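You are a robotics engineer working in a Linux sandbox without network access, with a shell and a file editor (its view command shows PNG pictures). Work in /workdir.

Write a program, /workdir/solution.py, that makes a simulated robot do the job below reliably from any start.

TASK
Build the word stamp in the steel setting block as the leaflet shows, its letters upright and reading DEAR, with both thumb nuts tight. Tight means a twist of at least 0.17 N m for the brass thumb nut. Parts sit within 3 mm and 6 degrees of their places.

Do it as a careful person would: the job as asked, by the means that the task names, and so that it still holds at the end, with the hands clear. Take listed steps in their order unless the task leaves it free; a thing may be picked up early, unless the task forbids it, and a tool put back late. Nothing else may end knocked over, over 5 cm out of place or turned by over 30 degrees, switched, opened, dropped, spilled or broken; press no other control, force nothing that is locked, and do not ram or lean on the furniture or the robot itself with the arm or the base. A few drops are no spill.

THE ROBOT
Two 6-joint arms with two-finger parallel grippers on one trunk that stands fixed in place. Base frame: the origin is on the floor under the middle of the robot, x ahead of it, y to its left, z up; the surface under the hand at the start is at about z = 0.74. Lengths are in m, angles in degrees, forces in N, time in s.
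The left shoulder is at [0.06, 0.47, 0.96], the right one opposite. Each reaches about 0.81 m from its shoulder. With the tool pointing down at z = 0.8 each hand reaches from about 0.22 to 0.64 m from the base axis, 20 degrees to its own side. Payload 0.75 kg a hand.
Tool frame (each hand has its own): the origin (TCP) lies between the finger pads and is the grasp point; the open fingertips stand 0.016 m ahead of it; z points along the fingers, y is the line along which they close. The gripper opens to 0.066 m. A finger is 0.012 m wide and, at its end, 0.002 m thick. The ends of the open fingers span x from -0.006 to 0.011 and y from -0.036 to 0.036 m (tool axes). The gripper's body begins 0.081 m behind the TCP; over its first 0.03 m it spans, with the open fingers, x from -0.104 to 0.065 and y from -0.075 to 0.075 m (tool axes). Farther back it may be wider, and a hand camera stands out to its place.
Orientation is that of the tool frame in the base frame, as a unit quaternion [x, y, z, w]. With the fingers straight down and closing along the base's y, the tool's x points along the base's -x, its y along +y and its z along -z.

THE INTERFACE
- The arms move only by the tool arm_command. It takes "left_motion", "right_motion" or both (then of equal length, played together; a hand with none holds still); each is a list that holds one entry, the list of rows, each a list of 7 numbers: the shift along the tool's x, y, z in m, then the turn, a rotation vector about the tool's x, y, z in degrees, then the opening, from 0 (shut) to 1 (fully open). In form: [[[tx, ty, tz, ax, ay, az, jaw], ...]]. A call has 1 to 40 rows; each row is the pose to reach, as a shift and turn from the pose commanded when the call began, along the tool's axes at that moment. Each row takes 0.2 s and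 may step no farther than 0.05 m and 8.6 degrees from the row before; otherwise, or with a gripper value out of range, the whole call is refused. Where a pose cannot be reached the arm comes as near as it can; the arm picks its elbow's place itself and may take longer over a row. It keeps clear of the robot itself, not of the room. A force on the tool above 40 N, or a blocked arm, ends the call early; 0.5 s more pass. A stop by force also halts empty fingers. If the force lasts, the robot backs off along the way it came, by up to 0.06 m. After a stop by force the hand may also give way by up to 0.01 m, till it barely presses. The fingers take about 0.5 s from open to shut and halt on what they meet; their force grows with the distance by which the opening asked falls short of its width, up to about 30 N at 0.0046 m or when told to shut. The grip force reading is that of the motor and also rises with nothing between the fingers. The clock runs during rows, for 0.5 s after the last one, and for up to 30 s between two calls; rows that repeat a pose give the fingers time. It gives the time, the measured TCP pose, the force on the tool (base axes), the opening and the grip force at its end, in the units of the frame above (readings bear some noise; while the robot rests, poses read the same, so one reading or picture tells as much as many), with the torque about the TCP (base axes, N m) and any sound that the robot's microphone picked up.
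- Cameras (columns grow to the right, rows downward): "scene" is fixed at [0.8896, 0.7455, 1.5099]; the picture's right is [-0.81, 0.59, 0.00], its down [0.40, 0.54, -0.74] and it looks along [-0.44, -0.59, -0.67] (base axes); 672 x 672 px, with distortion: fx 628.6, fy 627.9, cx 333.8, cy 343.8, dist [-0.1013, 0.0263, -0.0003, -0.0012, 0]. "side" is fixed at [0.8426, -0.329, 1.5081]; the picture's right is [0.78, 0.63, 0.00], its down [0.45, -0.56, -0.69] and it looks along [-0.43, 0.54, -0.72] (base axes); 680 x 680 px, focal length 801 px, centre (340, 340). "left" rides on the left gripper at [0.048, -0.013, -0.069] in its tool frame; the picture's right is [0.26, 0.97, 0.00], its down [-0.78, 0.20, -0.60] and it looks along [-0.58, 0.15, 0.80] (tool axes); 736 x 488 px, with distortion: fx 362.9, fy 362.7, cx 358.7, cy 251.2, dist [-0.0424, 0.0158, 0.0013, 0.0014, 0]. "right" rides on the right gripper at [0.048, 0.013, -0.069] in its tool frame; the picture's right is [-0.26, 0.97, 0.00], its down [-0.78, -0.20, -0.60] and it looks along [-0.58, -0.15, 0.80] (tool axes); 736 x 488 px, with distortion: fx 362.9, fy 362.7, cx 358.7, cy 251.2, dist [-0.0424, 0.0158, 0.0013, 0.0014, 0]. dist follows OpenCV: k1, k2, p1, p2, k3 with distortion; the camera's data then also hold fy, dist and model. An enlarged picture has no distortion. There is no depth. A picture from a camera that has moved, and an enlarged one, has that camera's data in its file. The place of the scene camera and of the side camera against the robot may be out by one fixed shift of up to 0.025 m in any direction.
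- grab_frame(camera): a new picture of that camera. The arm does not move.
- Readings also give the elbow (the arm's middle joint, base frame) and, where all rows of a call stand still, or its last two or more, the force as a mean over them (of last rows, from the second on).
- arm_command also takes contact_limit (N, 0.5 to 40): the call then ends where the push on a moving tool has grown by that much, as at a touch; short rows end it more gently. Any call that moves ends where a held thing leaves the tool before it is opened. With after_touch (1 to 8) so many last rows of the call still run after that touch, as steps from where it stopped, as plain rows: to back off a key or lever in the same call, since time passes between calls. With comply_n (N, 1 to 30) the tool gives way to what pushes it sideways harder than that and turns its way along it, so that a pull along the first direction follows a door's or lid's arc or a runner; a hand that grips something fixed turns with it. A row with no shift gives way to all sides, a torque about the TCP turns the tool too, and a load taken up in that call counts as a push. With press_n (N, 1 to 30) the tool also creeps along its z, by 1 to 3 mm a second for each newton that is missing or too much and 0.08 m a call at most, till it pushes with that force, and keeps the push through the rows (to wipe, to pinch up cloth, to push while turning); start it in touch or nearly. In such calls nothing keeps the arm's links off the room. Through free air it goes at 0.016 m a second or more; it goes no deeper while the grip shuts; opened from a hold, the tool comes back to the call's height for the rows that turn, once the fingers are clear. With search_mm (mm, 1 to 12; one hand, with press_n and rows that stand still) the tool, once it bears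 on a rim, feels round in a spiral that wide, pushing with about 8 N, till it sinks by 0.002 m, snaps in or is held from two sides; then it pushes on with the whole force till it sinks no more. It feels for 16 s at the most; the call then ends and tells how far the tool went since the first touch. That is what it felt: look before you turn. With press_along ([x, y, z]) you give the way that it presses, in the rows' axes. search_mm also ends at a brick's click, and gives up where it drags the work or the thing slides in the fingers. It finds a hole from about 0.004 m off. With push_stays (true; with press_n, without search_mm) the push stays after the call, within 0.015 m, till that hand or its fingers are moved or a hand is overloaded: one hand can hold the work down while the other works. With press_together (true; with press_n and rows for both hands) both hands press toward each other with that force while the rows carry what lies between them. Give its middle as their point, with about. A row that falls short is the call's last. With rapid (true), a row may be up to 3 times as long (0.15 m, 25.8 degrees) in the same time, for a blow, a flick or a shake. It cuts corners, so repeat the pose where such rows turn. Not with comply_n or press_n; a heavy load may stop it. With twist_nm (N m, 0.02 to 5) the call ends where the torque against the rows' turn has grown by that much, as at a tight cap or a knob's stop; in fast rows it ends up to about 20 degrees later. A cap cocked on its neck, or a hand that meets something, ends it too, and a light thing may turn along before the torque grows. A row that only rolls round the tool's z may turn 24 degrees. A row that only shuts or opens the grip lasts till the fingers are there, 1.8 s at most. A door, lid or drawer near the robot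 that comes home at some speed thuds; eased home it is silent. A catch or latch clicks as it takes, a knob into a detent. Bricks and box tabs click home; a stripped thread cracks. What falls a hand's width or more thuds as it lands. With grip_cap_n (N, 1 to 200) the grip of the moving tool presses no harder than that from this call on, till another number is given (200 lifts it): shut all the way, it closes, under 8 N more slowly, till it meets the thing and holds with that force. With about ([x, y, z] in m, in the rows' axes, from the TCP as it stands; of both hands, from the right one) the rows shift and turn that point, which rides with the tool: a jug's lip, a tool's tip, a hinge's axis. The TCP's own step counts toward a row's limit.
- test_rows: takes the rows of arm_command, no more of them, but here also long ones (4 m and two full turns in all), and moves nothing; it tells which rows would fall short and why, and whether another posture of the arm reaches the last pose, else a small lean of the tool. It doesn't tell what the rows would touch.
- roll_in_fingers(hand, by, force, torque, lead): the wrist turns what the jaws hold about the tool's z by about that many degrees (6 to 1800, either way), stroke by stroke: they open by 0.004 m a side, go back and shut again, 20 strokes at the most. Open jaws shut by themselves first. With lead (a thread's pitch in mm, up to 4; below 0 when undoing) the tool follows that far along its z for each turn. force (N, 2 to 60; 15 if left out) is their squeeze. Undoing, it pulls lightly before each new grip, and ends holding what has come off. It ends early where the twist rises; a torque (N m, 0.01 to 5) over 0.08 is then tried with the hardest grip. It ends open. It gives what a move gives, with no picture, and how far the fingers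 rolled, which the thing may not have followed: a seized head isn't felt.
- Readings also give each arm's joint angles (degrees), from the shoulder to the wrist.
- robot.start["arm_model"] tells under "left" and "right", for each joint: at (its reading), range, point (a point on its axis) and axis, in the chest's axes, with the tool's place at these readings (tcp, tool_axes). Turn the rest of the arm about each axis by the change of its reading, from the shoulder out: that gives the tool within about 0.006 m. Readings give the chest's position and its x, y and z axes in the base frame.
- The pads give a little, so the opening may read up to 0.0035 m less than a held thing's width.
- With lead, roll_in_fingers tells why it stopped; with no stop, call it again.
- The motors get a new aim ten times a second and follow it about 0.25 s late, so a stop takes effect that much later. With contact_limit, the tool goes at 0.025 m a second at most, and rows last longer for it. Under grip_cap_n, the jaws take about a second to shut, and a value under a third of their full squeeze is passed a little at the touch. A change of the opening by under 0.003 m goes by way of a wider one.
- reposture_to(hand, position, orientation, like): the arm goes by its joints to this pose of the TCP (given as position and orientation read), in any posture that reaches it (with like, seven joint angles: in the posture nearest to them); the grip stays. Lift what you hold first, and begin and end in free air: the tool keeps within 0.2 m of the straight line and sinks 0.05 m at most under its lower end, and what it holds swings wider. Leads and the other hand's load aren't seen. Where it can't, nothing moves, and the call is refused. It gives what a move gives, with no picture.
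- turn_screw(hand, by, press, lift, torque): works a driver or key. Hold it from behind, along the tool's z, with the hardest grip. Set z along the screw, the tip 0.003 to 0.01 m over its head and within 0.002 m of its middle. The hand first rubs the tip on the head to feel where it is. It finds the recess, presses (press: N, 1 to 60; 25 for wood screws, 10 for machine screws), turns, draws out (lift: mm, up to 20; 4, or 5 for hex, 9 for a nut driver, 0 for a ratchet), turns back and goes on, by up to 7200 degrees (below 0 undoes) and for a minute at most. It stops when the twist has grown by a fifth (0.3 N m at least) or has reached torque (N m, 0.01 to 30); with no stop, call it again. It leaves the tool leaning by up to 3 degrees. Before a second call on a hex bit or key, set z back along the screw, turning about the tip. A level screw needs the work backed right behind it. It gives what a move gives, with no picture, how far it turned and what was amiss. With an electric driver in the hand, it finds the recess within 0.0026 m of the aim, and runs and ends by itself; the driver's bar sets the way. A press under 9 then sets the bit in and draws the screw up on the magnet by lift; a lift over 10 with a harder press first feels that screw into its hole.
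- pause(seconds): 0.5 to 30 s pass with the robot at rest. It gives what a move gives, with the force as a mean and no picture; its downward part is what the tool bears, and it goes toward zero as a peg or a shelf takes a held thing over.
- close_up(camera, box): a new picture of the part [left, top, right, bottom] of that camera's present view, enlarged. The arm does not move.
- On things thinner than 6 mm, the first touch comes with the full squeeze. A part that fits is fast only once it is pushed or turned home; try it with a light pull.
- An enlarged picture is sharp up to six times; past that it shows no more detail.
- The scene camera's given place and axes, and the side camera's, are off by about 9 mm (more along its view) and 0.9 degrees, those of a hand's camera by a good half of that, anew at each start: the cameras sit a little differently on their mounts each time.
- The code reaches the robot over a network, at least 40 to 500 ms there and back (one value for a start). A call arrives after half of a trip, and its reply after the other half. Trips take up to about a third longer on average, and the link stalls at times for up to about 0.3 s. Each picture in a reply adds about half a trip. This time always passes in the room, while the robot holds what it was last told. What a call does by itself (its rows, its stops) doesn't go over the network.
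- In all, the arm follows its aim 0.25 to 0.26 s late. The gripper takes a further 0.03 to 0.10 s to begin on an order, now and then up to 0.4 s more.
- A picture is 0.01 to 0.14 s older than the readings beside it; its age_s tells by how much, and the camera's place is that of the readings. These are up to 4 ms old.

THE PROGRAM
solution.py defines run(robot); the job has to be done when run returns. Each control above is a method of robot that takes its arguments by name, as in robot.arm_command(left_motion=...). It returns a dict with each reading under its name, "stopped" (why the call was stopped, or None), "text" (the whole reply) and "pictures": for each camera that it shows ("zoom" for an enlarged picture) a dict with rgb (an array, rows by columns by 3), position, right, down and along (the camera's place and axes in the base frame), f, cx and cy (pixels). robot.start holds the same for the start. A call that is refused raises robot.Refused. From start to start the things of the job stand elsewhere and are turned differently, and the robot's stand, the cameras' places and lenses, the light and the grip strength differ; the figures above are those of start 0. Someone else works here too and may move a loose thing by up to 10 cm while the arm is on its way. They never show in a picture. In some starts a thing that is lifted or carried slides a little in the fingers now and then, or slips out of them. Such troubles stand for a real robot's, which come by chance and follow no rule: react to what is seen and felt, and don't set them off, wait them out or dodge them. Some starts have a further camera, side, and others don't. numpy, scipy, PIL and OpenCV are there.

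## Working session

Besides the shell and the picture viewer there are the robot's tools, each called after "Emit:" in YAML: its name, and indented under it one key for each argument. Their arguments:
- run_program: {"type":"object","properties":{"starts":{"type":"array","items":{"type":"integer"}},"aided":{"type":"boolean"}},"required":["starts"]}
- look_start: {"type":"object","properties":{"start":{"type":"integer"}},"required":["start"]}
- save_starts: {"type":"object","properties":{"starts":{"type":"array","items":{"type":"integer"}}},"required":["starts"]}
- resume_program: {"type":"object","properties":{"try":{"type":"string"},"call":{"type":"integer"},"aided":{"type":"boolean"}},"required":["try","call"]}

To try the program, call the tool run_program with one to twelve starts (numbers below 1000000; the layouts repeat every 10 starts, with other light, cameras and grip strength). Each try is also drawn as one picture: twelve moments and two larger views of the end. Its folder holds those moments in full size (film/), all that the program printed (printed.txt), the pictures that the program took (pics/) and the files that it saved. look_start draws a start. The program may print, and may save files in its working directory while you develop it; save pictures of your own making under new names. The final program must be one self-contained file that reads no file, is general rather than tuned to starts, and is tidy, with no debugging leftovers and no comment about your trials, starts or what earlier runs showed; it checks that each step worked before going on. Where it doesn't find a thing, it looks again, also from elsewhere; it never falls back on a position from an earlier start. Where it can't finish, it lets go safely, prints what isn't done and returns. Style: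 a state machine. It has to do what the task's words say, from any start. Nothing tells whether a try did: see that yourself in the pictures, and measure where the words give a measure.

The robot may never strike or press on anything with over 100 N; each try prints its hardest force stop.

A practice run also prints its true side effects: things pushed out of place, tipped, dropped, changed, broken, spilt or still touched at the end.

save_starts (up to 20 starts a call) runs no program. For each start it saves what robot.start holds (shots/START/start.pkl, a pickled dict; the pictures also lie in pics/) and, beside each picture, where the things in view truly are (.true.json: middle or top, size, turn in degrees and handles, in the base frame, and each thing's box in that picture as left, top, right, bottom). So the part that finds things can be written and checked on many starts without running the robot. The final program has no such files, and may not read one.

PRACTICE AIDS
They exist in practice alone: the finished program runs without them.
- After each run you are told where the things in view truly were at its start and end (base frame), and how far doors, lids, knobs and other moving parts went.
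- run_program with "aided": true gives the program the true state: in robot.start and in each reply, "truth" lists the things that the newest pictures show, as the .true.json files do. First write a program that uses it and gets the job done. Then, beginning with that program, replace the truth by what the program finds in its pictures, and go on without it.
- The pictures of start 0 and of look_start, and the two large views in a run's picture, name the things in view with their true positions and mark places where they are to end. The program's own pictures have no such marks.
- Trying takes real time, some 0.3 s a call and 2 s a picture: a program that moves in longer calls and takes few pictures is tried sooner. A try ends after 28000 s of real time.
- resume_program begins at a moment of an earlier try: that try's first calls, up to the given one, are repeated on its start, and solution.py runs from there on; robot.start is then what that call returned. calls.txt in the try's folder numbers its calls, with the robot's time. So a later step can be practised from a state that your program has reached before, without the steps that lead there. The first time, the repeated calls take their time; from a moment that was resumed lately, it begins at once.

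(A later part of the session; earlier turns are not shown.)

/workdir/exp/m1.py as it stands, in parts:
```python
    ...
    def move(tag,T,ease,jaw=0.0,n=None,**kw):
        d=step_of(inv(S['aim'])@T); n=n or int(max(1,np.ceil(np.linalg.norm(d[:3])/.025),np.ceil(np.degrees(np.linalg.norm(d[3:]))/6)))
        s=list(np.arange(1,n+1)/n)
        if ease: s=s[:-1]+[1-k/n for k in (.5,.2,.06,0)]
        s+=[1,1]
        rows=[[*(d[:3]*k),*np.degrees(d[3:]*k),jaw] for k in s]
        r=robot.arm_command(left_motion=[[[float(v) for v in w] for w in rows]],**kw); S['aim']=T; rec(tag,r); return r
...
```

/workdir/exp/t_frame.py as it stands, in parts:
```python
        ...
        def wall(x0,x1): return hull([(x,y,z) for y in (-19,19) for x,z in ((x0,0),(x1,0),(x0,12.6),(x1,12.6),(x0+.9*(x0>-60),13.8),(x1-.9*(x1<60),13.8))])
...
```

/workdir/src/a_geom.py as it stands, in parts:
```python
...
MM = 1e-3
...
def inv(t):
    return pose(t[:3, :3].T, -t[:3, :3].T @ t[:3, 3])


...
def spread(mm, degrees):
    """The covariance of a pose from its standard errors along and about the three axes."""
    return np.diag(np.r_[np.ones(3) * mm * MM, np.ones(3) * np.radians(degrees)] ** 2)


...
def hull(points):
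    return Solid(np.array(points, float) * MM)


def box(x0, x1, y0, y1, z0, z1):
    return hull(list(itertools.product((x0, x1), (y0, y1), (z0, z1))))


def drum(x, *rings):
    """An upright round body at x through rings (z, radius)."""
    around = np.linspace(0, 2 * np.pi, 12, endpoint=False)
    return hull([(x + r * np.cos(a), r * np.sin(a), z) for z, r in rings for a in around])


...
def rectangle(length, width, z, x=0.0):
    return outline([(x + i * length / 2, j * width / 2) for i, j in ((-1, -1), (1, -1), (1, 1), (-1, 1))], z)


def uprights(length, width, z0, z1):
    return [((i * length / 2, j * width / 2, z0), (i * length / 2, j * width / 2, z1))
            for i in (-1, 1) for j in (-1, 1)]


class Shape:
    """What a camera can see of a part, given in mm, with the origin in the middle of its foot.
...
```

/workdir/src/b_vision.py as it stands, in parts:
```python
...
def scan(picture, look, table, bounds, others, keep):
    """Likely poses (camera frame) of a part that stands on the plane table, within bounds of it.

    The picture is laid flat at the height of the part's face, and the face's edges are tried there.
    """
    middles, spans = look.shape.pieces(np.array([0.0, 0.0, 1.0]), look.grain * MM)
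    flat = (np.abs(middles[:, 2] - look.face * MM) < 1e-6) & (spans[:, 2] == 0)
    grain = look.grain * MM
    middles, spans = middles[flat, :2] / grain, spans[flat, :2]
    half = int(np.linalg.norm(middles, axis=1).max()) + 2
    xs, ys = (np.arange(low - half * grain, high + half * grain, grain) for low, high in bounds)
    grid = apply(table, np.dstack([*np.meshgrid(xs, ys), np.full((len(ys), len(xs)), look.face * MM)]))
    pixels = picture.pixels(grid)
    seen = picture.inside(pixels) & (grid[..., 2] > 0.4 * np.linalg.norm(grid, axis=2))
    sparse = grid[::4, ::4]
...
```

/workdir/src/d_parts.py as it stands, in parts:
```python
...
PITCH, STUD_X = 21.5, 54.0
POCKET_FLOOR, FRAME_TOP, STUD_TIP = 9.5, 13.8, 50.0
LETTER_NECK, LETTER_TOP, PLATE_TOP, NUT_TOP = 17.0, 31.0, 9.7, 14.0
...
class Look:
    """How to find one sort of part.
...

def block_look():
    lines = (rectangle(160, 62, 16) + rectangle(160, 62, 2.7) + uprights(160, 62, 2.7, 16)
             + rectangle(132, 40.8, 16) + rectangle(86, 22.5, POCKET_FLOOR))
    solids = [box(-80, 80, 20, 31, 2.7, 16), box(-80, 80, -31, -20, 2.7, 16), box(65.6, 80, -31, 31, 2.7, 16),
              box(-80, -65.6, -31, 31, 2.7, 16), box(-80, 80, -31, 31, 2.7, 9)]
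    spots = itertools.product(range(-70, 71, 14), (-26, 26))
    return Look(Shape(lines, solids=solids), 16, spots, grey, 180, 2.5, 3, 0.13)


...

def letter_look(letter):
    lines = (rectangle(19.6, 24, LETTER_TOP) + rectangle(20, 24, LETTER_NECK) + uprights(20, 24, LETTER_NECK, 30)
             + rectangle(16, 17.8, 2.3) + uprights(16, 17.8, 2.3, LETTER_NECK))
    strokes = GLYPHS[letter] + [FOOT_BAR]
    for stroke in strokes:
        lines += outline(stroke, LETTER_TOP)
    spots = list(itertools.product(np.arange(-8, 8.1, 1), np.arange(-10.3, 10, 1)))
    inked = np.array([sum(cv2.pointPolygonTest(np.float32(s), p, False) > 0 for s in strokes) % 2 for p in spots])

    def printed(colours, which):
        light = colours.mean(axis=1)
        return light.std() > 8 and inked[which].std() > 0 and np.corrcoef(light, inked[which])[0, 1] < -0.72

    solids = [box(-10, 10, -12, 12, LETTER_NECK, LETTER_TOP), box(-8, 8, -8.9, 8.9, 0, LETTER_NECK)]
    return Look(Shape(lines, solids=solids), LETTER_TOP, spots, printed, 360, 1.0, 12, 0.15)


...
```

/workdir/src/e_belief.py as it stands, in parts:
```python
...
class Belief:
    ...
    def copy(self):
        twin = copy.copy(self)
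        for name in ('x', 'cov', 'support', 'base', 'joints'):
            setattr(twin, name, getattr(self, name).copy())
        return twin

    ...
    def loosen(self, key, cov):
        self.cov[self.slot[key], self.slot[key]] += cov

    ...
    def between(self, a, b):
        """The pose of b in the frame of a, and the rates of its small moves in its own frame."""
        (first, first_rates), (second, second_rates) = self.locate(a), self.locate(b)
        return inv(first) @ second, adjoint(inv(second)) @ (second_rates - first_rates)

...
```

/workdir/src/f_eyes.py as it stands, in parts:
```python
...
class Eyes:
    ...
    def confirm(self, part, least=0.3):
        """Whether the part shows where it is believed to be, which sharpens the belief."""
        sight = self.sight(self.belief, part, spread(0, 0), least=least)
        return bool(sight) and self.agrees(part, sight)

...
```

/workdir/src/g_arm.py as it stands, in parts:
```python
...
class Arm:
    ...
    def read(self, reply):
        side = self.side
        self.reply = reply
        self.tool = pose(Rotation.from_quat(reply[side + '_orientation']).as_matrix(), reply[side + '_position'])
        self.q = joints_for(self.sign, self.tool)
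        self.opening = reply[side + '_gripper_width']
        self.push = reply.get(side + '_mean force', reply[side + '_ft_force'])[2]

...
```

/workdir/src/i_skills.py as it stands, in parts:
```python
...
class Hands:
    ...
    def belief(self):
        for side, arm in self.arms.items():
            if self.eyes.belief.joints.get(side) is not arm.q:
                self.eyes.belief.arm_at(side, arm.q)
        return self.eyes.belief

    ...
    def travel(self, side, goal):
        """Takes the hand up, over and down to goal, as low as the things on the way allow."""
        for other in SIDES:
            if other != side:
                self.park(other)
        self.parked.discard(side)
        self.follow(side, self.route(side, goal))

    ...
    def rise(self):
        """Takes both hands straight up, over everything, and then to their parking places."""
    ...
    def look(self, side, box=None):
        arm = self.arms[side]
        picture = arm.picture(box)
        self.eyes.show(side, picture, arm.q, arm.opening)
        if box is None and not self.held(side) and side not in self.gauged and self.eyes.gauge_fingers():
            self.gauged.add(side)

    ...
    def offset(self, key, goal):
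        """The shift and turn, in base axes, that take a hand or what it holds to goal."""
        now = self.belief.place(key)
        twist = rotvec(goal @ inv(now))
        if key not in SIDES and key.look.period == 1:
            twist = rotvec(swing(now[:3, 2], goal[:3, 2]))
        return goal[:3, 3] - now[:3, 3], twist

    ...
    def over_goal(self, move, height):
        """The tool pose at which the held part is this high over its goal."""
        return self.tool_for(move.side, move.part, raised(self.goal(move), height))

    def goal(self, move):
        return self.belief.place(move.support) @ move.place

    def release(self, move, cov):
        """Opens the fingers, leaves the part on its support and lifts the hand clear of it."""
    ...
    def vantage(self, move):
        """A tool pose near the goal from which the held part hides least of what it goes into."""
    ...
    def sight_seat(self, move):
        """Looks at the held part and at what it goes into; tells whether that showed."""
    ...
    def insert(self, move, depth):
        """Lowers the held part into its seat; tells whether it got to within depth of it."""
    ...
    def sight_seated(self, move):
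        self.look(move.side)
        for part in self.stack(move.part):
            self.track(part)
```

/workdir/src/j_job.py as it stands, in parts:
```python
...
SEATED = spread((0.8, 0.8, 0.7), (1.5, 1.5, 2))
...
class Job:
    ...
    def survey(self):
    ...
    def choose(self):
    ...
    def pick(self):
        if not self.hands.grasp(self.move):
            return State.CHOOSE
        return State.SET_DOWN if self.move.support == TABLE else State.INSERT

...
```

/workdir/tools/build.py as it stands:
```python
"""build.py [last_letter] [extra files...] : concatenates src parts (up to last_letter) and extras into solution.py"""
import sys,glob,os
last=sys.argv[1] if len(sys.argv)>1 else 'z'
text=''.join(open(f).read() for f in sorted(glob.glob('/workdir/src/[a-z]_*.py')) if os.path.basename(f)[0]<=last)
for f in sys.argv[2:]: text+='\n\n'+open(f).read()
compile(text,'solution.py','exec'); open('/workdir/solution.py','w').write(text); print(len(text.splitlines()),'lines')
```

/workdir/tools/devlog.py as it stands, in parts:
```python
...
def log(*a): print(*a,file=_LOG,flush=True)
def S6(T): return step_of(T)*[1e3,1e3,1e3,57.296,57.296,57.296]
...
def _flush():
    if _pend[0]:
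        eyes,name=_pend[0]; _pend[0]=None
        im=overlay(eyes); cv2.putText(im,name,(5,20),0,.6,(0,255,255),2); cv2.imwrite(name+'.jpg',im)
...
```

```bash
cd /workdir; python - <<'E'
p='src/d_parts.py'; s=open(p).read()
s=s.replace("POCKET_FLOOR, FRAME_TOP, STUD_TIP = 9.5, 13.8, 50.0","POCKET_FLOOR, FRAME_TOP, STUD_TIP = 10.0, 13.9, 50.0")
a=s.index("def block_look():"); b=s.index("def letter_look")
s=s[:a]+'''def wall(axis, length, top, bevel, *faces):
    """A wall along axis between two faces (place, inward), whose inward faces are bevelled at the top."""
    section = [(at - inward * back, z) for at, inward in faces for back, z in ((0, 0), (0, top - 1.3), (bevel, top))]
    return hull([(end, across, z) if axis == 'x' else (across, end, z)
                 for across, z in section for end in (-length / 2, length / 2)])


def block_look():
    lines = (rectangle(160, 62, 16) + rectangle(160, 62, 2.7) + uprights(160, 62, 2.7, 16) + rectangle(133.8, 41.4, 16)
             + rectangle(130.8, 38.8, POCKET_FLOOR) + rectangle(86, 22.8, POCKET_FLOOR))
    solids = [box(-80, 80, -31, 31, 0, POCKET_FLOOR)]
    for end in (-1, 1):
        solids += [wall('x', 160, 16, 1.3, (31 * end, 0), (19.4 * end, -end)),
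                   wall('y', 62, 16, 1.5, (80 * end, 0), (65.4 * end, -end))]
    spots = itertools.product(range(-70, 71, 14), (-26, 26))
    return Look(Shape(lines, solids=solids), 16, spots, grey, 180, 2.5, 3, 0.13)


def frame_look():
    lines = rectangle(130, 38, FRAME_TOP) + rectangle(130, 38, 0) + uprights(130, 38, 0, FRAME_TOP)
    for slot in range(4):
        lines += rectangle(16.9, 18.7, FRAME_TOP - 1.3, (slot - 1.5) * PITCH)
    studs = (-STUD_X, STUD_X)
    solids = [wall('y', 38, FRAME_TOP, 0.9, (x - 2.3, -1), (x + 2.3, 1)) for x in (-PITCH, 0, PITCH)]
    for end in (-1, 1):
        solids += [wall('x', 130, FRAME_TOP, 0.9, (19 * end, 0), (9.35 * end, -end)),
                   wall('y', 38, FRAME_TOP, 0.9, (65 * end, 0), (40.7 * end, -end)),
                   drum(STUD_X * end, (0, 3), (45, 3), (STUD_TIP, 1.2))]
    shape = Shape(lines, rods=[(x, 3, 16, 44) for x in studs], solids=solids)
    return Look(shape, FRAME_TOP, itertools.product(range(-60, 61, 12), (-15, 15)), grey, 180, 2.0, 3, 0.13)


'''+s[b:]
open(p,'w').write(s)
p='src/b_vision.py'; s=open(p).read()
s=s.replace("flat = (np.abs(middles[:, 2] - look.face * MM) < 1e-6) & (spans[:, 2] == 0)","flat = (np.abs(middles[:, 2] - look.face * MM) < 1.5 * MM) & (spans[:, 2] == 0)")
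open(p,'w').write(s)
E
cat > exp/x_ins.py <<'E'
def _run(robot):
    job=Job(robot); H=job.hands; H.rise(); job.survey(); job.choose(); job.pick(); move=job.move; part=move.part; arm=H.arms[move.side]
    def probe(tag):
        H.look(move.side); B=H.belief.copy(); pred=B.between(move.support,part)[0]; keep=H.eyes.belief
        H.eyes.belief=B; B.loosen((move.side,'wander'),spread(1,.3)); B.loosen(part,spread(1,2))
        ok=[bool(H.eyes.confirm(p,.04)) for p in (part,move.support)]
        got=H.eyes.belief.between(move.support,part)[0]
        log('PROBE',tag,ok,'pred',S6(inv(move.place)@pred),'seen',S6(inv(move.place)@got),'F',arm.push)
        _flush(); H.eyes.belief=keep
    sink=arm.sink
    def s(*a):
        r=sink(*a)
        if -H.offset(part,H.goal(move))[0][2]<.008: probe('sink')
        return r
    arm.sink=s; arm.seek=lambda d:None
    H.travel(move.side,H.vantage(move)); H.sight_seat(move); H.travel(move.side,H.over_goal(move,part.mouth+.025)); H.insert(move,.003)
    H.release(move,SEATED); H.sight_seated(move)
E
python tools/build.py z tools/devlog.py exp/x_ins.py
```

```text
1772 lines
```

Emit:
run_program:
  starts: [39,45]

```text
start 39: the program ran to its end; ended at 108 s after 50 calls; force stops 0; side effects: none; picture: runs/027_start39/film.png
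truly, at the start (base frame, m): steel setting block middle [0.455, 0.17, 0.748], turned -90.0 degrees; letter frame middle [0.369, 0.102, 0.765], turned -89.0 degrees; letter block middle [0.516, 0.213, 0.756], turned -138.0 degrees; letter block middle [0.376, 0.332, 0.756], turned 151.0 degrees; letter block middle [0.418, 0.019, 0.756], turned -170.0 degrees; letter block middle [0.492, 0.293, 0.756], turned 28.0 degrees; red stamp handle middle [0.307, 0.214, 0.768], turned -98.0 degrees; brass thumb nut middle [0.383, -0.03, 0.747], turned 19.0 degrees; brass thumb nut middle [0.489, 0.012, 0.747], turned -103.0 degrees; teal cipher disc middle [0.39, -0.105, 0.746], turned 12.0 degrees; white end cap middle [0.315, -0.115, 0.75], turned 90.0 degrees; yellow cipher disc middle [0.47, -0.105, 0.746], turned 137.0 degrees; red cipher disc middle [0.39, -0.185, 0.746], turned -176.0 degrees; steel knurled nut middle [0.312, -0.19, 0.747], turned 90.0 degrees; purple cipher disc middle [0.47, -0.185, 0.746], turned -82.0 degrees; pencil middle [0.621, 0.06, 0.827], turned 91.0 degrees
truly, at the end (base frame, m): steel setting block middle [0.455, 0.17, 0.748], turned -90.0 degrees; letter frame middle [0.454, 0.171, 0.775], turned -90.0 degrees; letter block middle [0.516, 0.213, 0.756], turned -138.0 degrees; letter block middle [0.376, 0.332, 0.756], turned 151.0 degrees; letter block middle [0.418, 0.019, 0.756], turned -170.0 degrees; letter block middle [0.492, 0.293, 0.756], turned 28.0 degrees; red stamp handle middle [0.307, 0.214, 0.768], turned -98.0 degrees; brass thumb nut middle [0.383, -0.03, 0.747], turned 19.0 degrees; brass thumb nut middle [0.489, 0.012, 0.747], turned -103.0 degrees; tape spool middle [0.617, 0.161, 0.784], turned 160.0 degrees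; tape roll middle [0.621, 0.16, 0.783], turned 160.0 degrees; tape dispenser middle [0.618, 0.161, 0.768], turned 160.0 degrees; used-up tape core middle [0.545, 0.32, 0.749], turned 90.0 degrees; colored pencil middle [0.621, 0.077, 0.827], turned 89.0 degrees; colored pencil middle [0.621, 0.069, 0.826], turned 90.0 degrees; pencil middle [0.621, 0.06, 0.827], turned 91.0 degrees

start 45: the program ran to its end; ended at 94 s after 52 calls; force stops 0; side effects: none; picture: runs/027_start45/film.png
truly, at the start (base frame, m): steel setting block middle [0.463, 0.152, 0.748], turned -91.0 degrees; letter frame middle [0.363, 0.138, 0.765], turned -86.0 degrees; letter block middle [0.407, -0.083, 0.756], turned 69.0 degrees; letter block middle [0.296, 0.093, 0.756], turned 25.0 degrees; letter block middle [0.427, 0.283, 0.756], turned 115.0 degrees; letter block middle [0.39, 0.24, 0.756], turned 1.0 degrees; red stamp handle middle [0.302, -0.036, 0.768], turned -97.0 degrees; brass thumb nut middle [0.461, 0.028, 0.747], turned -142.0 degrees; brass thumb nut middle [0.367, -0.006, 0.747], turned -155.0 degrees; stamp leaflet middle [0.381, 0.551, 0.873], turned -92.0 degrees; used-up tape core middle [0.545, 0.27, 0.749], turned 90.0 degrees; white end cap middle [0.315, -0.165, 0.75], turned 90.0 degrees; ink pad lid middle [0.571, 0.36, 0.743], turned to 178.0 degrees (shut 0.0, open 178.0); teal cipher disc middle [0.39, -0.155, 0.746], turned 12.0 degrees; steel knurled nut middle [0.312, -0.24, 0.747], turned 90.0 degrees; paste tub middle [0.58, 0.48, 0.755], turned 90.0 degrees
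truly, at the end (base frame, m): steel setting block middle [0.463, 0.151, 0.748], turned -91.0 degrees; letter frame middle [0.463, 0.151, 0.775], turned -91.0 degrees; letter block middle [0.407, -0.083, 0.756], turned 69.0 degrees; letter block middle [0.296, 0.093, 0.756], turned 25.0 degrees; letter block middle [0.427, 0.283, 0.756], turned 115.0 degrees; letter block middle [0.39, 0.24, 0.756], turned 1.0 degrees; red stamp handle middle [0.302, -0.036, 0.768], turned -97.0 degrees; brass thumb nut middle [0.461, 0.028, 0.747], turned -142.0 degrees; brass thumb nut middle [0.367, -0.006, 0.747], turned -155.0 degrees; tape spool middle [0.617, 0.111, 0.784], turned 160.0 degrees; tape roll middle [0.621, 0.11, 0.783], turned 160.0 degrees; used-up tape core middle [0.545, 0.27, 0.749], turned 90.0 degrees; tape dispenser middle [0.618, 0.111, 0.768], turned 160.0 degrees; black pen middle [0.632, 0.196, 0.745], turned 22.0 degrees; colored pencil middle [0.621, 0.027, 0.827], turned 89.0 degrees; pen cap middle [0.654, 0.141, 0.745], turned 22.0 degrees
truly, parts that move: ink pad lid turns from 0 (shut) to 178 (open) degrees: 178 at the start, 178 to 178 on the way, 178 at the end
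```

```bash
cd /workdir; for s in 39 45; do grep "PROBE\|frame\|block\|!!" runs/027_start$s/log.txt | grep -v " off "| sed 's/  */ /g' | cut -c1-170; echo; done
```

```text
 find setting block True 0.87/1.00 table [446.16 176.39 -0. -0.01 -0.03 90.97]
 find frame True 0.98/0.57 table [361.44 106.69 0. -0.01 -0.01 91.9 ]
 move frame left hold [-0. 0. 22.5 0. 0. ] -> setting block [ 0. 0. 10. 0. 0. 0.]
== PICK frame at 8 cpu 18
 sight frame ok 0.73/0.81 paint moved [ 0.13 0.28 -0.28 0.02 -0.03 -0.04]
 -> frame on table [360.52 102.09 0.01 -0.02 -0.01 90.52] chi 2
 sight frame ok 0.74/0.81 paint moved [ 0.58 0.19 -0.49 -0.05 0.23 0.03]
 -> frame on table [360.11 102.39 -0.01 -0.08 0.03 90.53] chi 7
 sight frame ok 0.79/0.73 paint moved [-1.58 0.05 0.53 -0.4 0.33 -0.35]
 -> frame on left [ 1.09 0.04 22.08 0.48 -179.52 -0.58] chi 4
 sight setting block ok 0.77/0.36 paint moved [-0.59 -0.4 0.15 -0.1 0.05 0.15]
 -> setting block on table [446.51 169.68 -0.02 -0.03 -0.01 89.63] chi 3
 sight frame ok 0.81/0.73 paint moved [-0.02 -0.04 0.29 -0.14 -0.27 0.01]
 -> frame on left [ 1.12 0.02 21.94 0.47 -179.62 -0.69] chi 5
PROBE sink [True, True] pred [ 1.94 0.75 5.62 -0.14 -0.19 0.03] seen [ 1.84 0.58 5.95 -0.13 -0.25 -0.05] F 0.15
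PROBE sink [True, True] pred [ 1.57 1.15 5.15 -0.1 -0.2 -0.04] seen [ 1.87 1.07 5.42 -0.06 -0.09 -0.06] F 2.06
PROBE sink [True, True] pred [ 1.27 0.82 4.58 -0.15 -0.15 0.02] seen [ 1.9 0.79 5.11 -0.12 -0.12 -0.04] F 2.73
PROBE sink [True, True] pred [ 1.02 0.76 4.36 -0.16 -0.13 0.1 ] seen [ 1.61 0.68 4.95 -0.15 -0.18 0.02] F 4.86
PROBE sink [True, True] pred [ 0.77 0.54 4.12 -0.2 -0.1 0.15] seen [ 1.05 0.37 4.94 -0.21 -0.48 -0.02] F 6.14
PROBE sink [True, True] pred [ 0.9 0.56 2.18 -0.13 -0.26 -0.08] seen [ 1.34 0.17 2.78 -0.14 -2.64 -0.2 ] F 3.57
PROBE sink [True, True] pred [ 0.77 0.5 1.96 -0.16 -0.23 -0.09] seen [ 0.8 0.2 2.52 -0.22 -2.4 -0.16] F 8.85
 sight setting block ok 0.86/0.32 paint moved [ 1.5 0.23 -1.07 -0.14 0.07 0.11]
 -> setting block on table [446.34 169.87 -0.02 -0.04 -0.03 89.7 ] chi 12
 sight frame ok 0.79/0.68 paint moved [-1.3 -0.39 1.33 -0.34 -0.23 0.09]
 -> frame on setting block [-0.26 0.17 10.96 -0.25 -0.31 -0.02] chi 5

 find setting block True 0.88/1.00 table [456.96 167.26 -0. -0.01 -0.01 90.75]
 find frame True 0.99/0.89 table [358.57 151.43 0.01 -0.02 -0.01 95.83]
 move frame left hold [-0. 0. 22.5 0. 0. ] -> setting block [ 0. 0. 10. 0. 0. 0.]
== PICK frame at 8 cpu 19
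 sight frame ok 0.66/0.80 paint moved [-0.42 0.14 -0.2 0.12 -0.04 0.35]
 -> frame on table [360.67 145.43 0. -0.02 -0.03 94.91] chi 8
 sight frame ok 0.69/0.81 paint moved [ 0.05 -0.02 -0.1 0.05 0.04 0.03]
 -> frame on table [360.73 145.51 -0.01 -0.02 -0.02 94.91] chi 0
 sight frame ok 0.65/0.77 paint moved [ 0.76 0.07 -0.03 -0.36 -0.04 0.18]
 -> frame on left [ -0.2 0.05 22.47 0.26 179.89 0.54] chi 1
 sight setting block ok 0.72/0.33 paint moved [ 0.55 -0.12 -0.1 -0.07 0.15 0.13]
 -> setting block on table [459.97 160.35 -0.04 -0.03 -0.01 89.72] chi 2
 sight frame ok 0.73/0.76 paint moved [ 1.1 0.07 -0.17 0.18 0.46 0.17]
 surprise frame 60
 -> frame on left [ -1.32 0.11 22.64 -0.52 -179.68 -0.26] chi 60
PROBE sink [True, True] pred [-1.66 -1.39 6.15 -0.39 0.42 -0.28] seen [-1.47 -1.43 6.42 -0.53 0.63 -0.29] F -0.2
PROBE sink [True, True] pred [-1.5 -1.04 5.21 -0.32 0.39 -0.26] seen [-1.44 -1.19 5.59 -0.51 0.6 -0.29] F 0.06
PROBE sink [True, True] pred [0.35 0.49 2.51 0.14 0.03 0.03] seen [ 0.11 0.06 2.8 -0.31 0.3 -0.08] F 0.07
PROBE sink [True, True] pred [ 0.3 0.77 0.33 0.25 -0.06 0.13] seen [-0.59 0.14 1.19 -0.58 -0.48 -0.23] F 1.8
PROBE sink [True, True] pred [-0.13 0.3 0.22 0.15 0.02 0.11] seen [-0.27 -0.11 0.78 -0.4 0.3 -0.02] F 5.02
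PROBE sink [True, True] pred [-0.02 -0.12 0.31 0.11 0.02 0.05] seen [-0.12 -0.19 0.66 -0.39 0.5 0. ] F 10.43
 sight setting block ok 1.00/0.35 paint moved [-0.19 -0.78 0.42 -0.22 0.01 -0.18]
 -> setting block on table [460. 160.11 -0.04 -0.04 -0.02 89.68] chi 6
 sight frame ok 0.74/0.81 paint moved [-0.68 -0.04 0.17 -0.13 -0.6 0.1 ]
 -> frame on setting block [-0.61 -0.16 10.11 -0.1 -0.59 0.15] chi 1
```

```bash
cd /workdir && ls && wc -l src/*.py tools/*.py exp/*.py
```

```text
exp
pics
runs
shots
solution.py
src
start0
tools
view
   179 src/a_geom.py
   225 src/b_vision.py
    51 src/c_kin.py
   192 src/d_parts.py
   135 src/e_belief.py
   155 src/f_eyes.py
   144 src/g_arm.py
   159 src/h_plan.py
   275 src/i_skills.py
   132 src/j_job.py
    20 tools/brief.py
     6 tools/build.py
    58 tools/dev.py
   104 tools/devlog.py
    12 tools/mont.py
     6 tools/pk.py
    11 tools/plot.py
    71 exp/base.py
    11 exp/c1.py
    22 exp/c1a.py
    19 exp/c1b.py
    21 exp/c1c.py
    42 exp/dims.py
    29 exp/err.py
    27 exp/err2.py
    30 exp/err3.py
    39 exp/fing.py
    13 exp/fing2.py
    44 exp/glyph.py
    32 exp/glyph2.py
    11 exp/leaf.py
    37 exp/m1.py
     9 exp/m1a.py
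    10 exp/m1b.py
    31 exp/m2.py
    16 exp/m3.py
     8 exp/m3a.py
     7 exp/m3b.py
    27 exp/m4.py
     5 exp/m4a.py
    29 exp/m5.py
     8 exp/m5a.py
    14 exp/m6.py
     8 exp/m6a.py
    33 exp/m7.py
     7 exp/m7a.py
    18 exp/t_bare.py
    13 exp/t_cal.py
    13 exp/t_find.py
    30 exp/t_frame.py
    10 exp/t_leaf.py
    13 exp/t_plan.py
    13 exp/t_plan2.py
    12 exp/t_rect.py
    14 exp/t_replay.py
    16 exp/t_survey.py
     9 exp/t_zoom.py
    24 exp/x_back.py
    17 exp/x_ins.py
    10 exp/x_meas.py
    15 exp/x_shift.py
  2751 total
```

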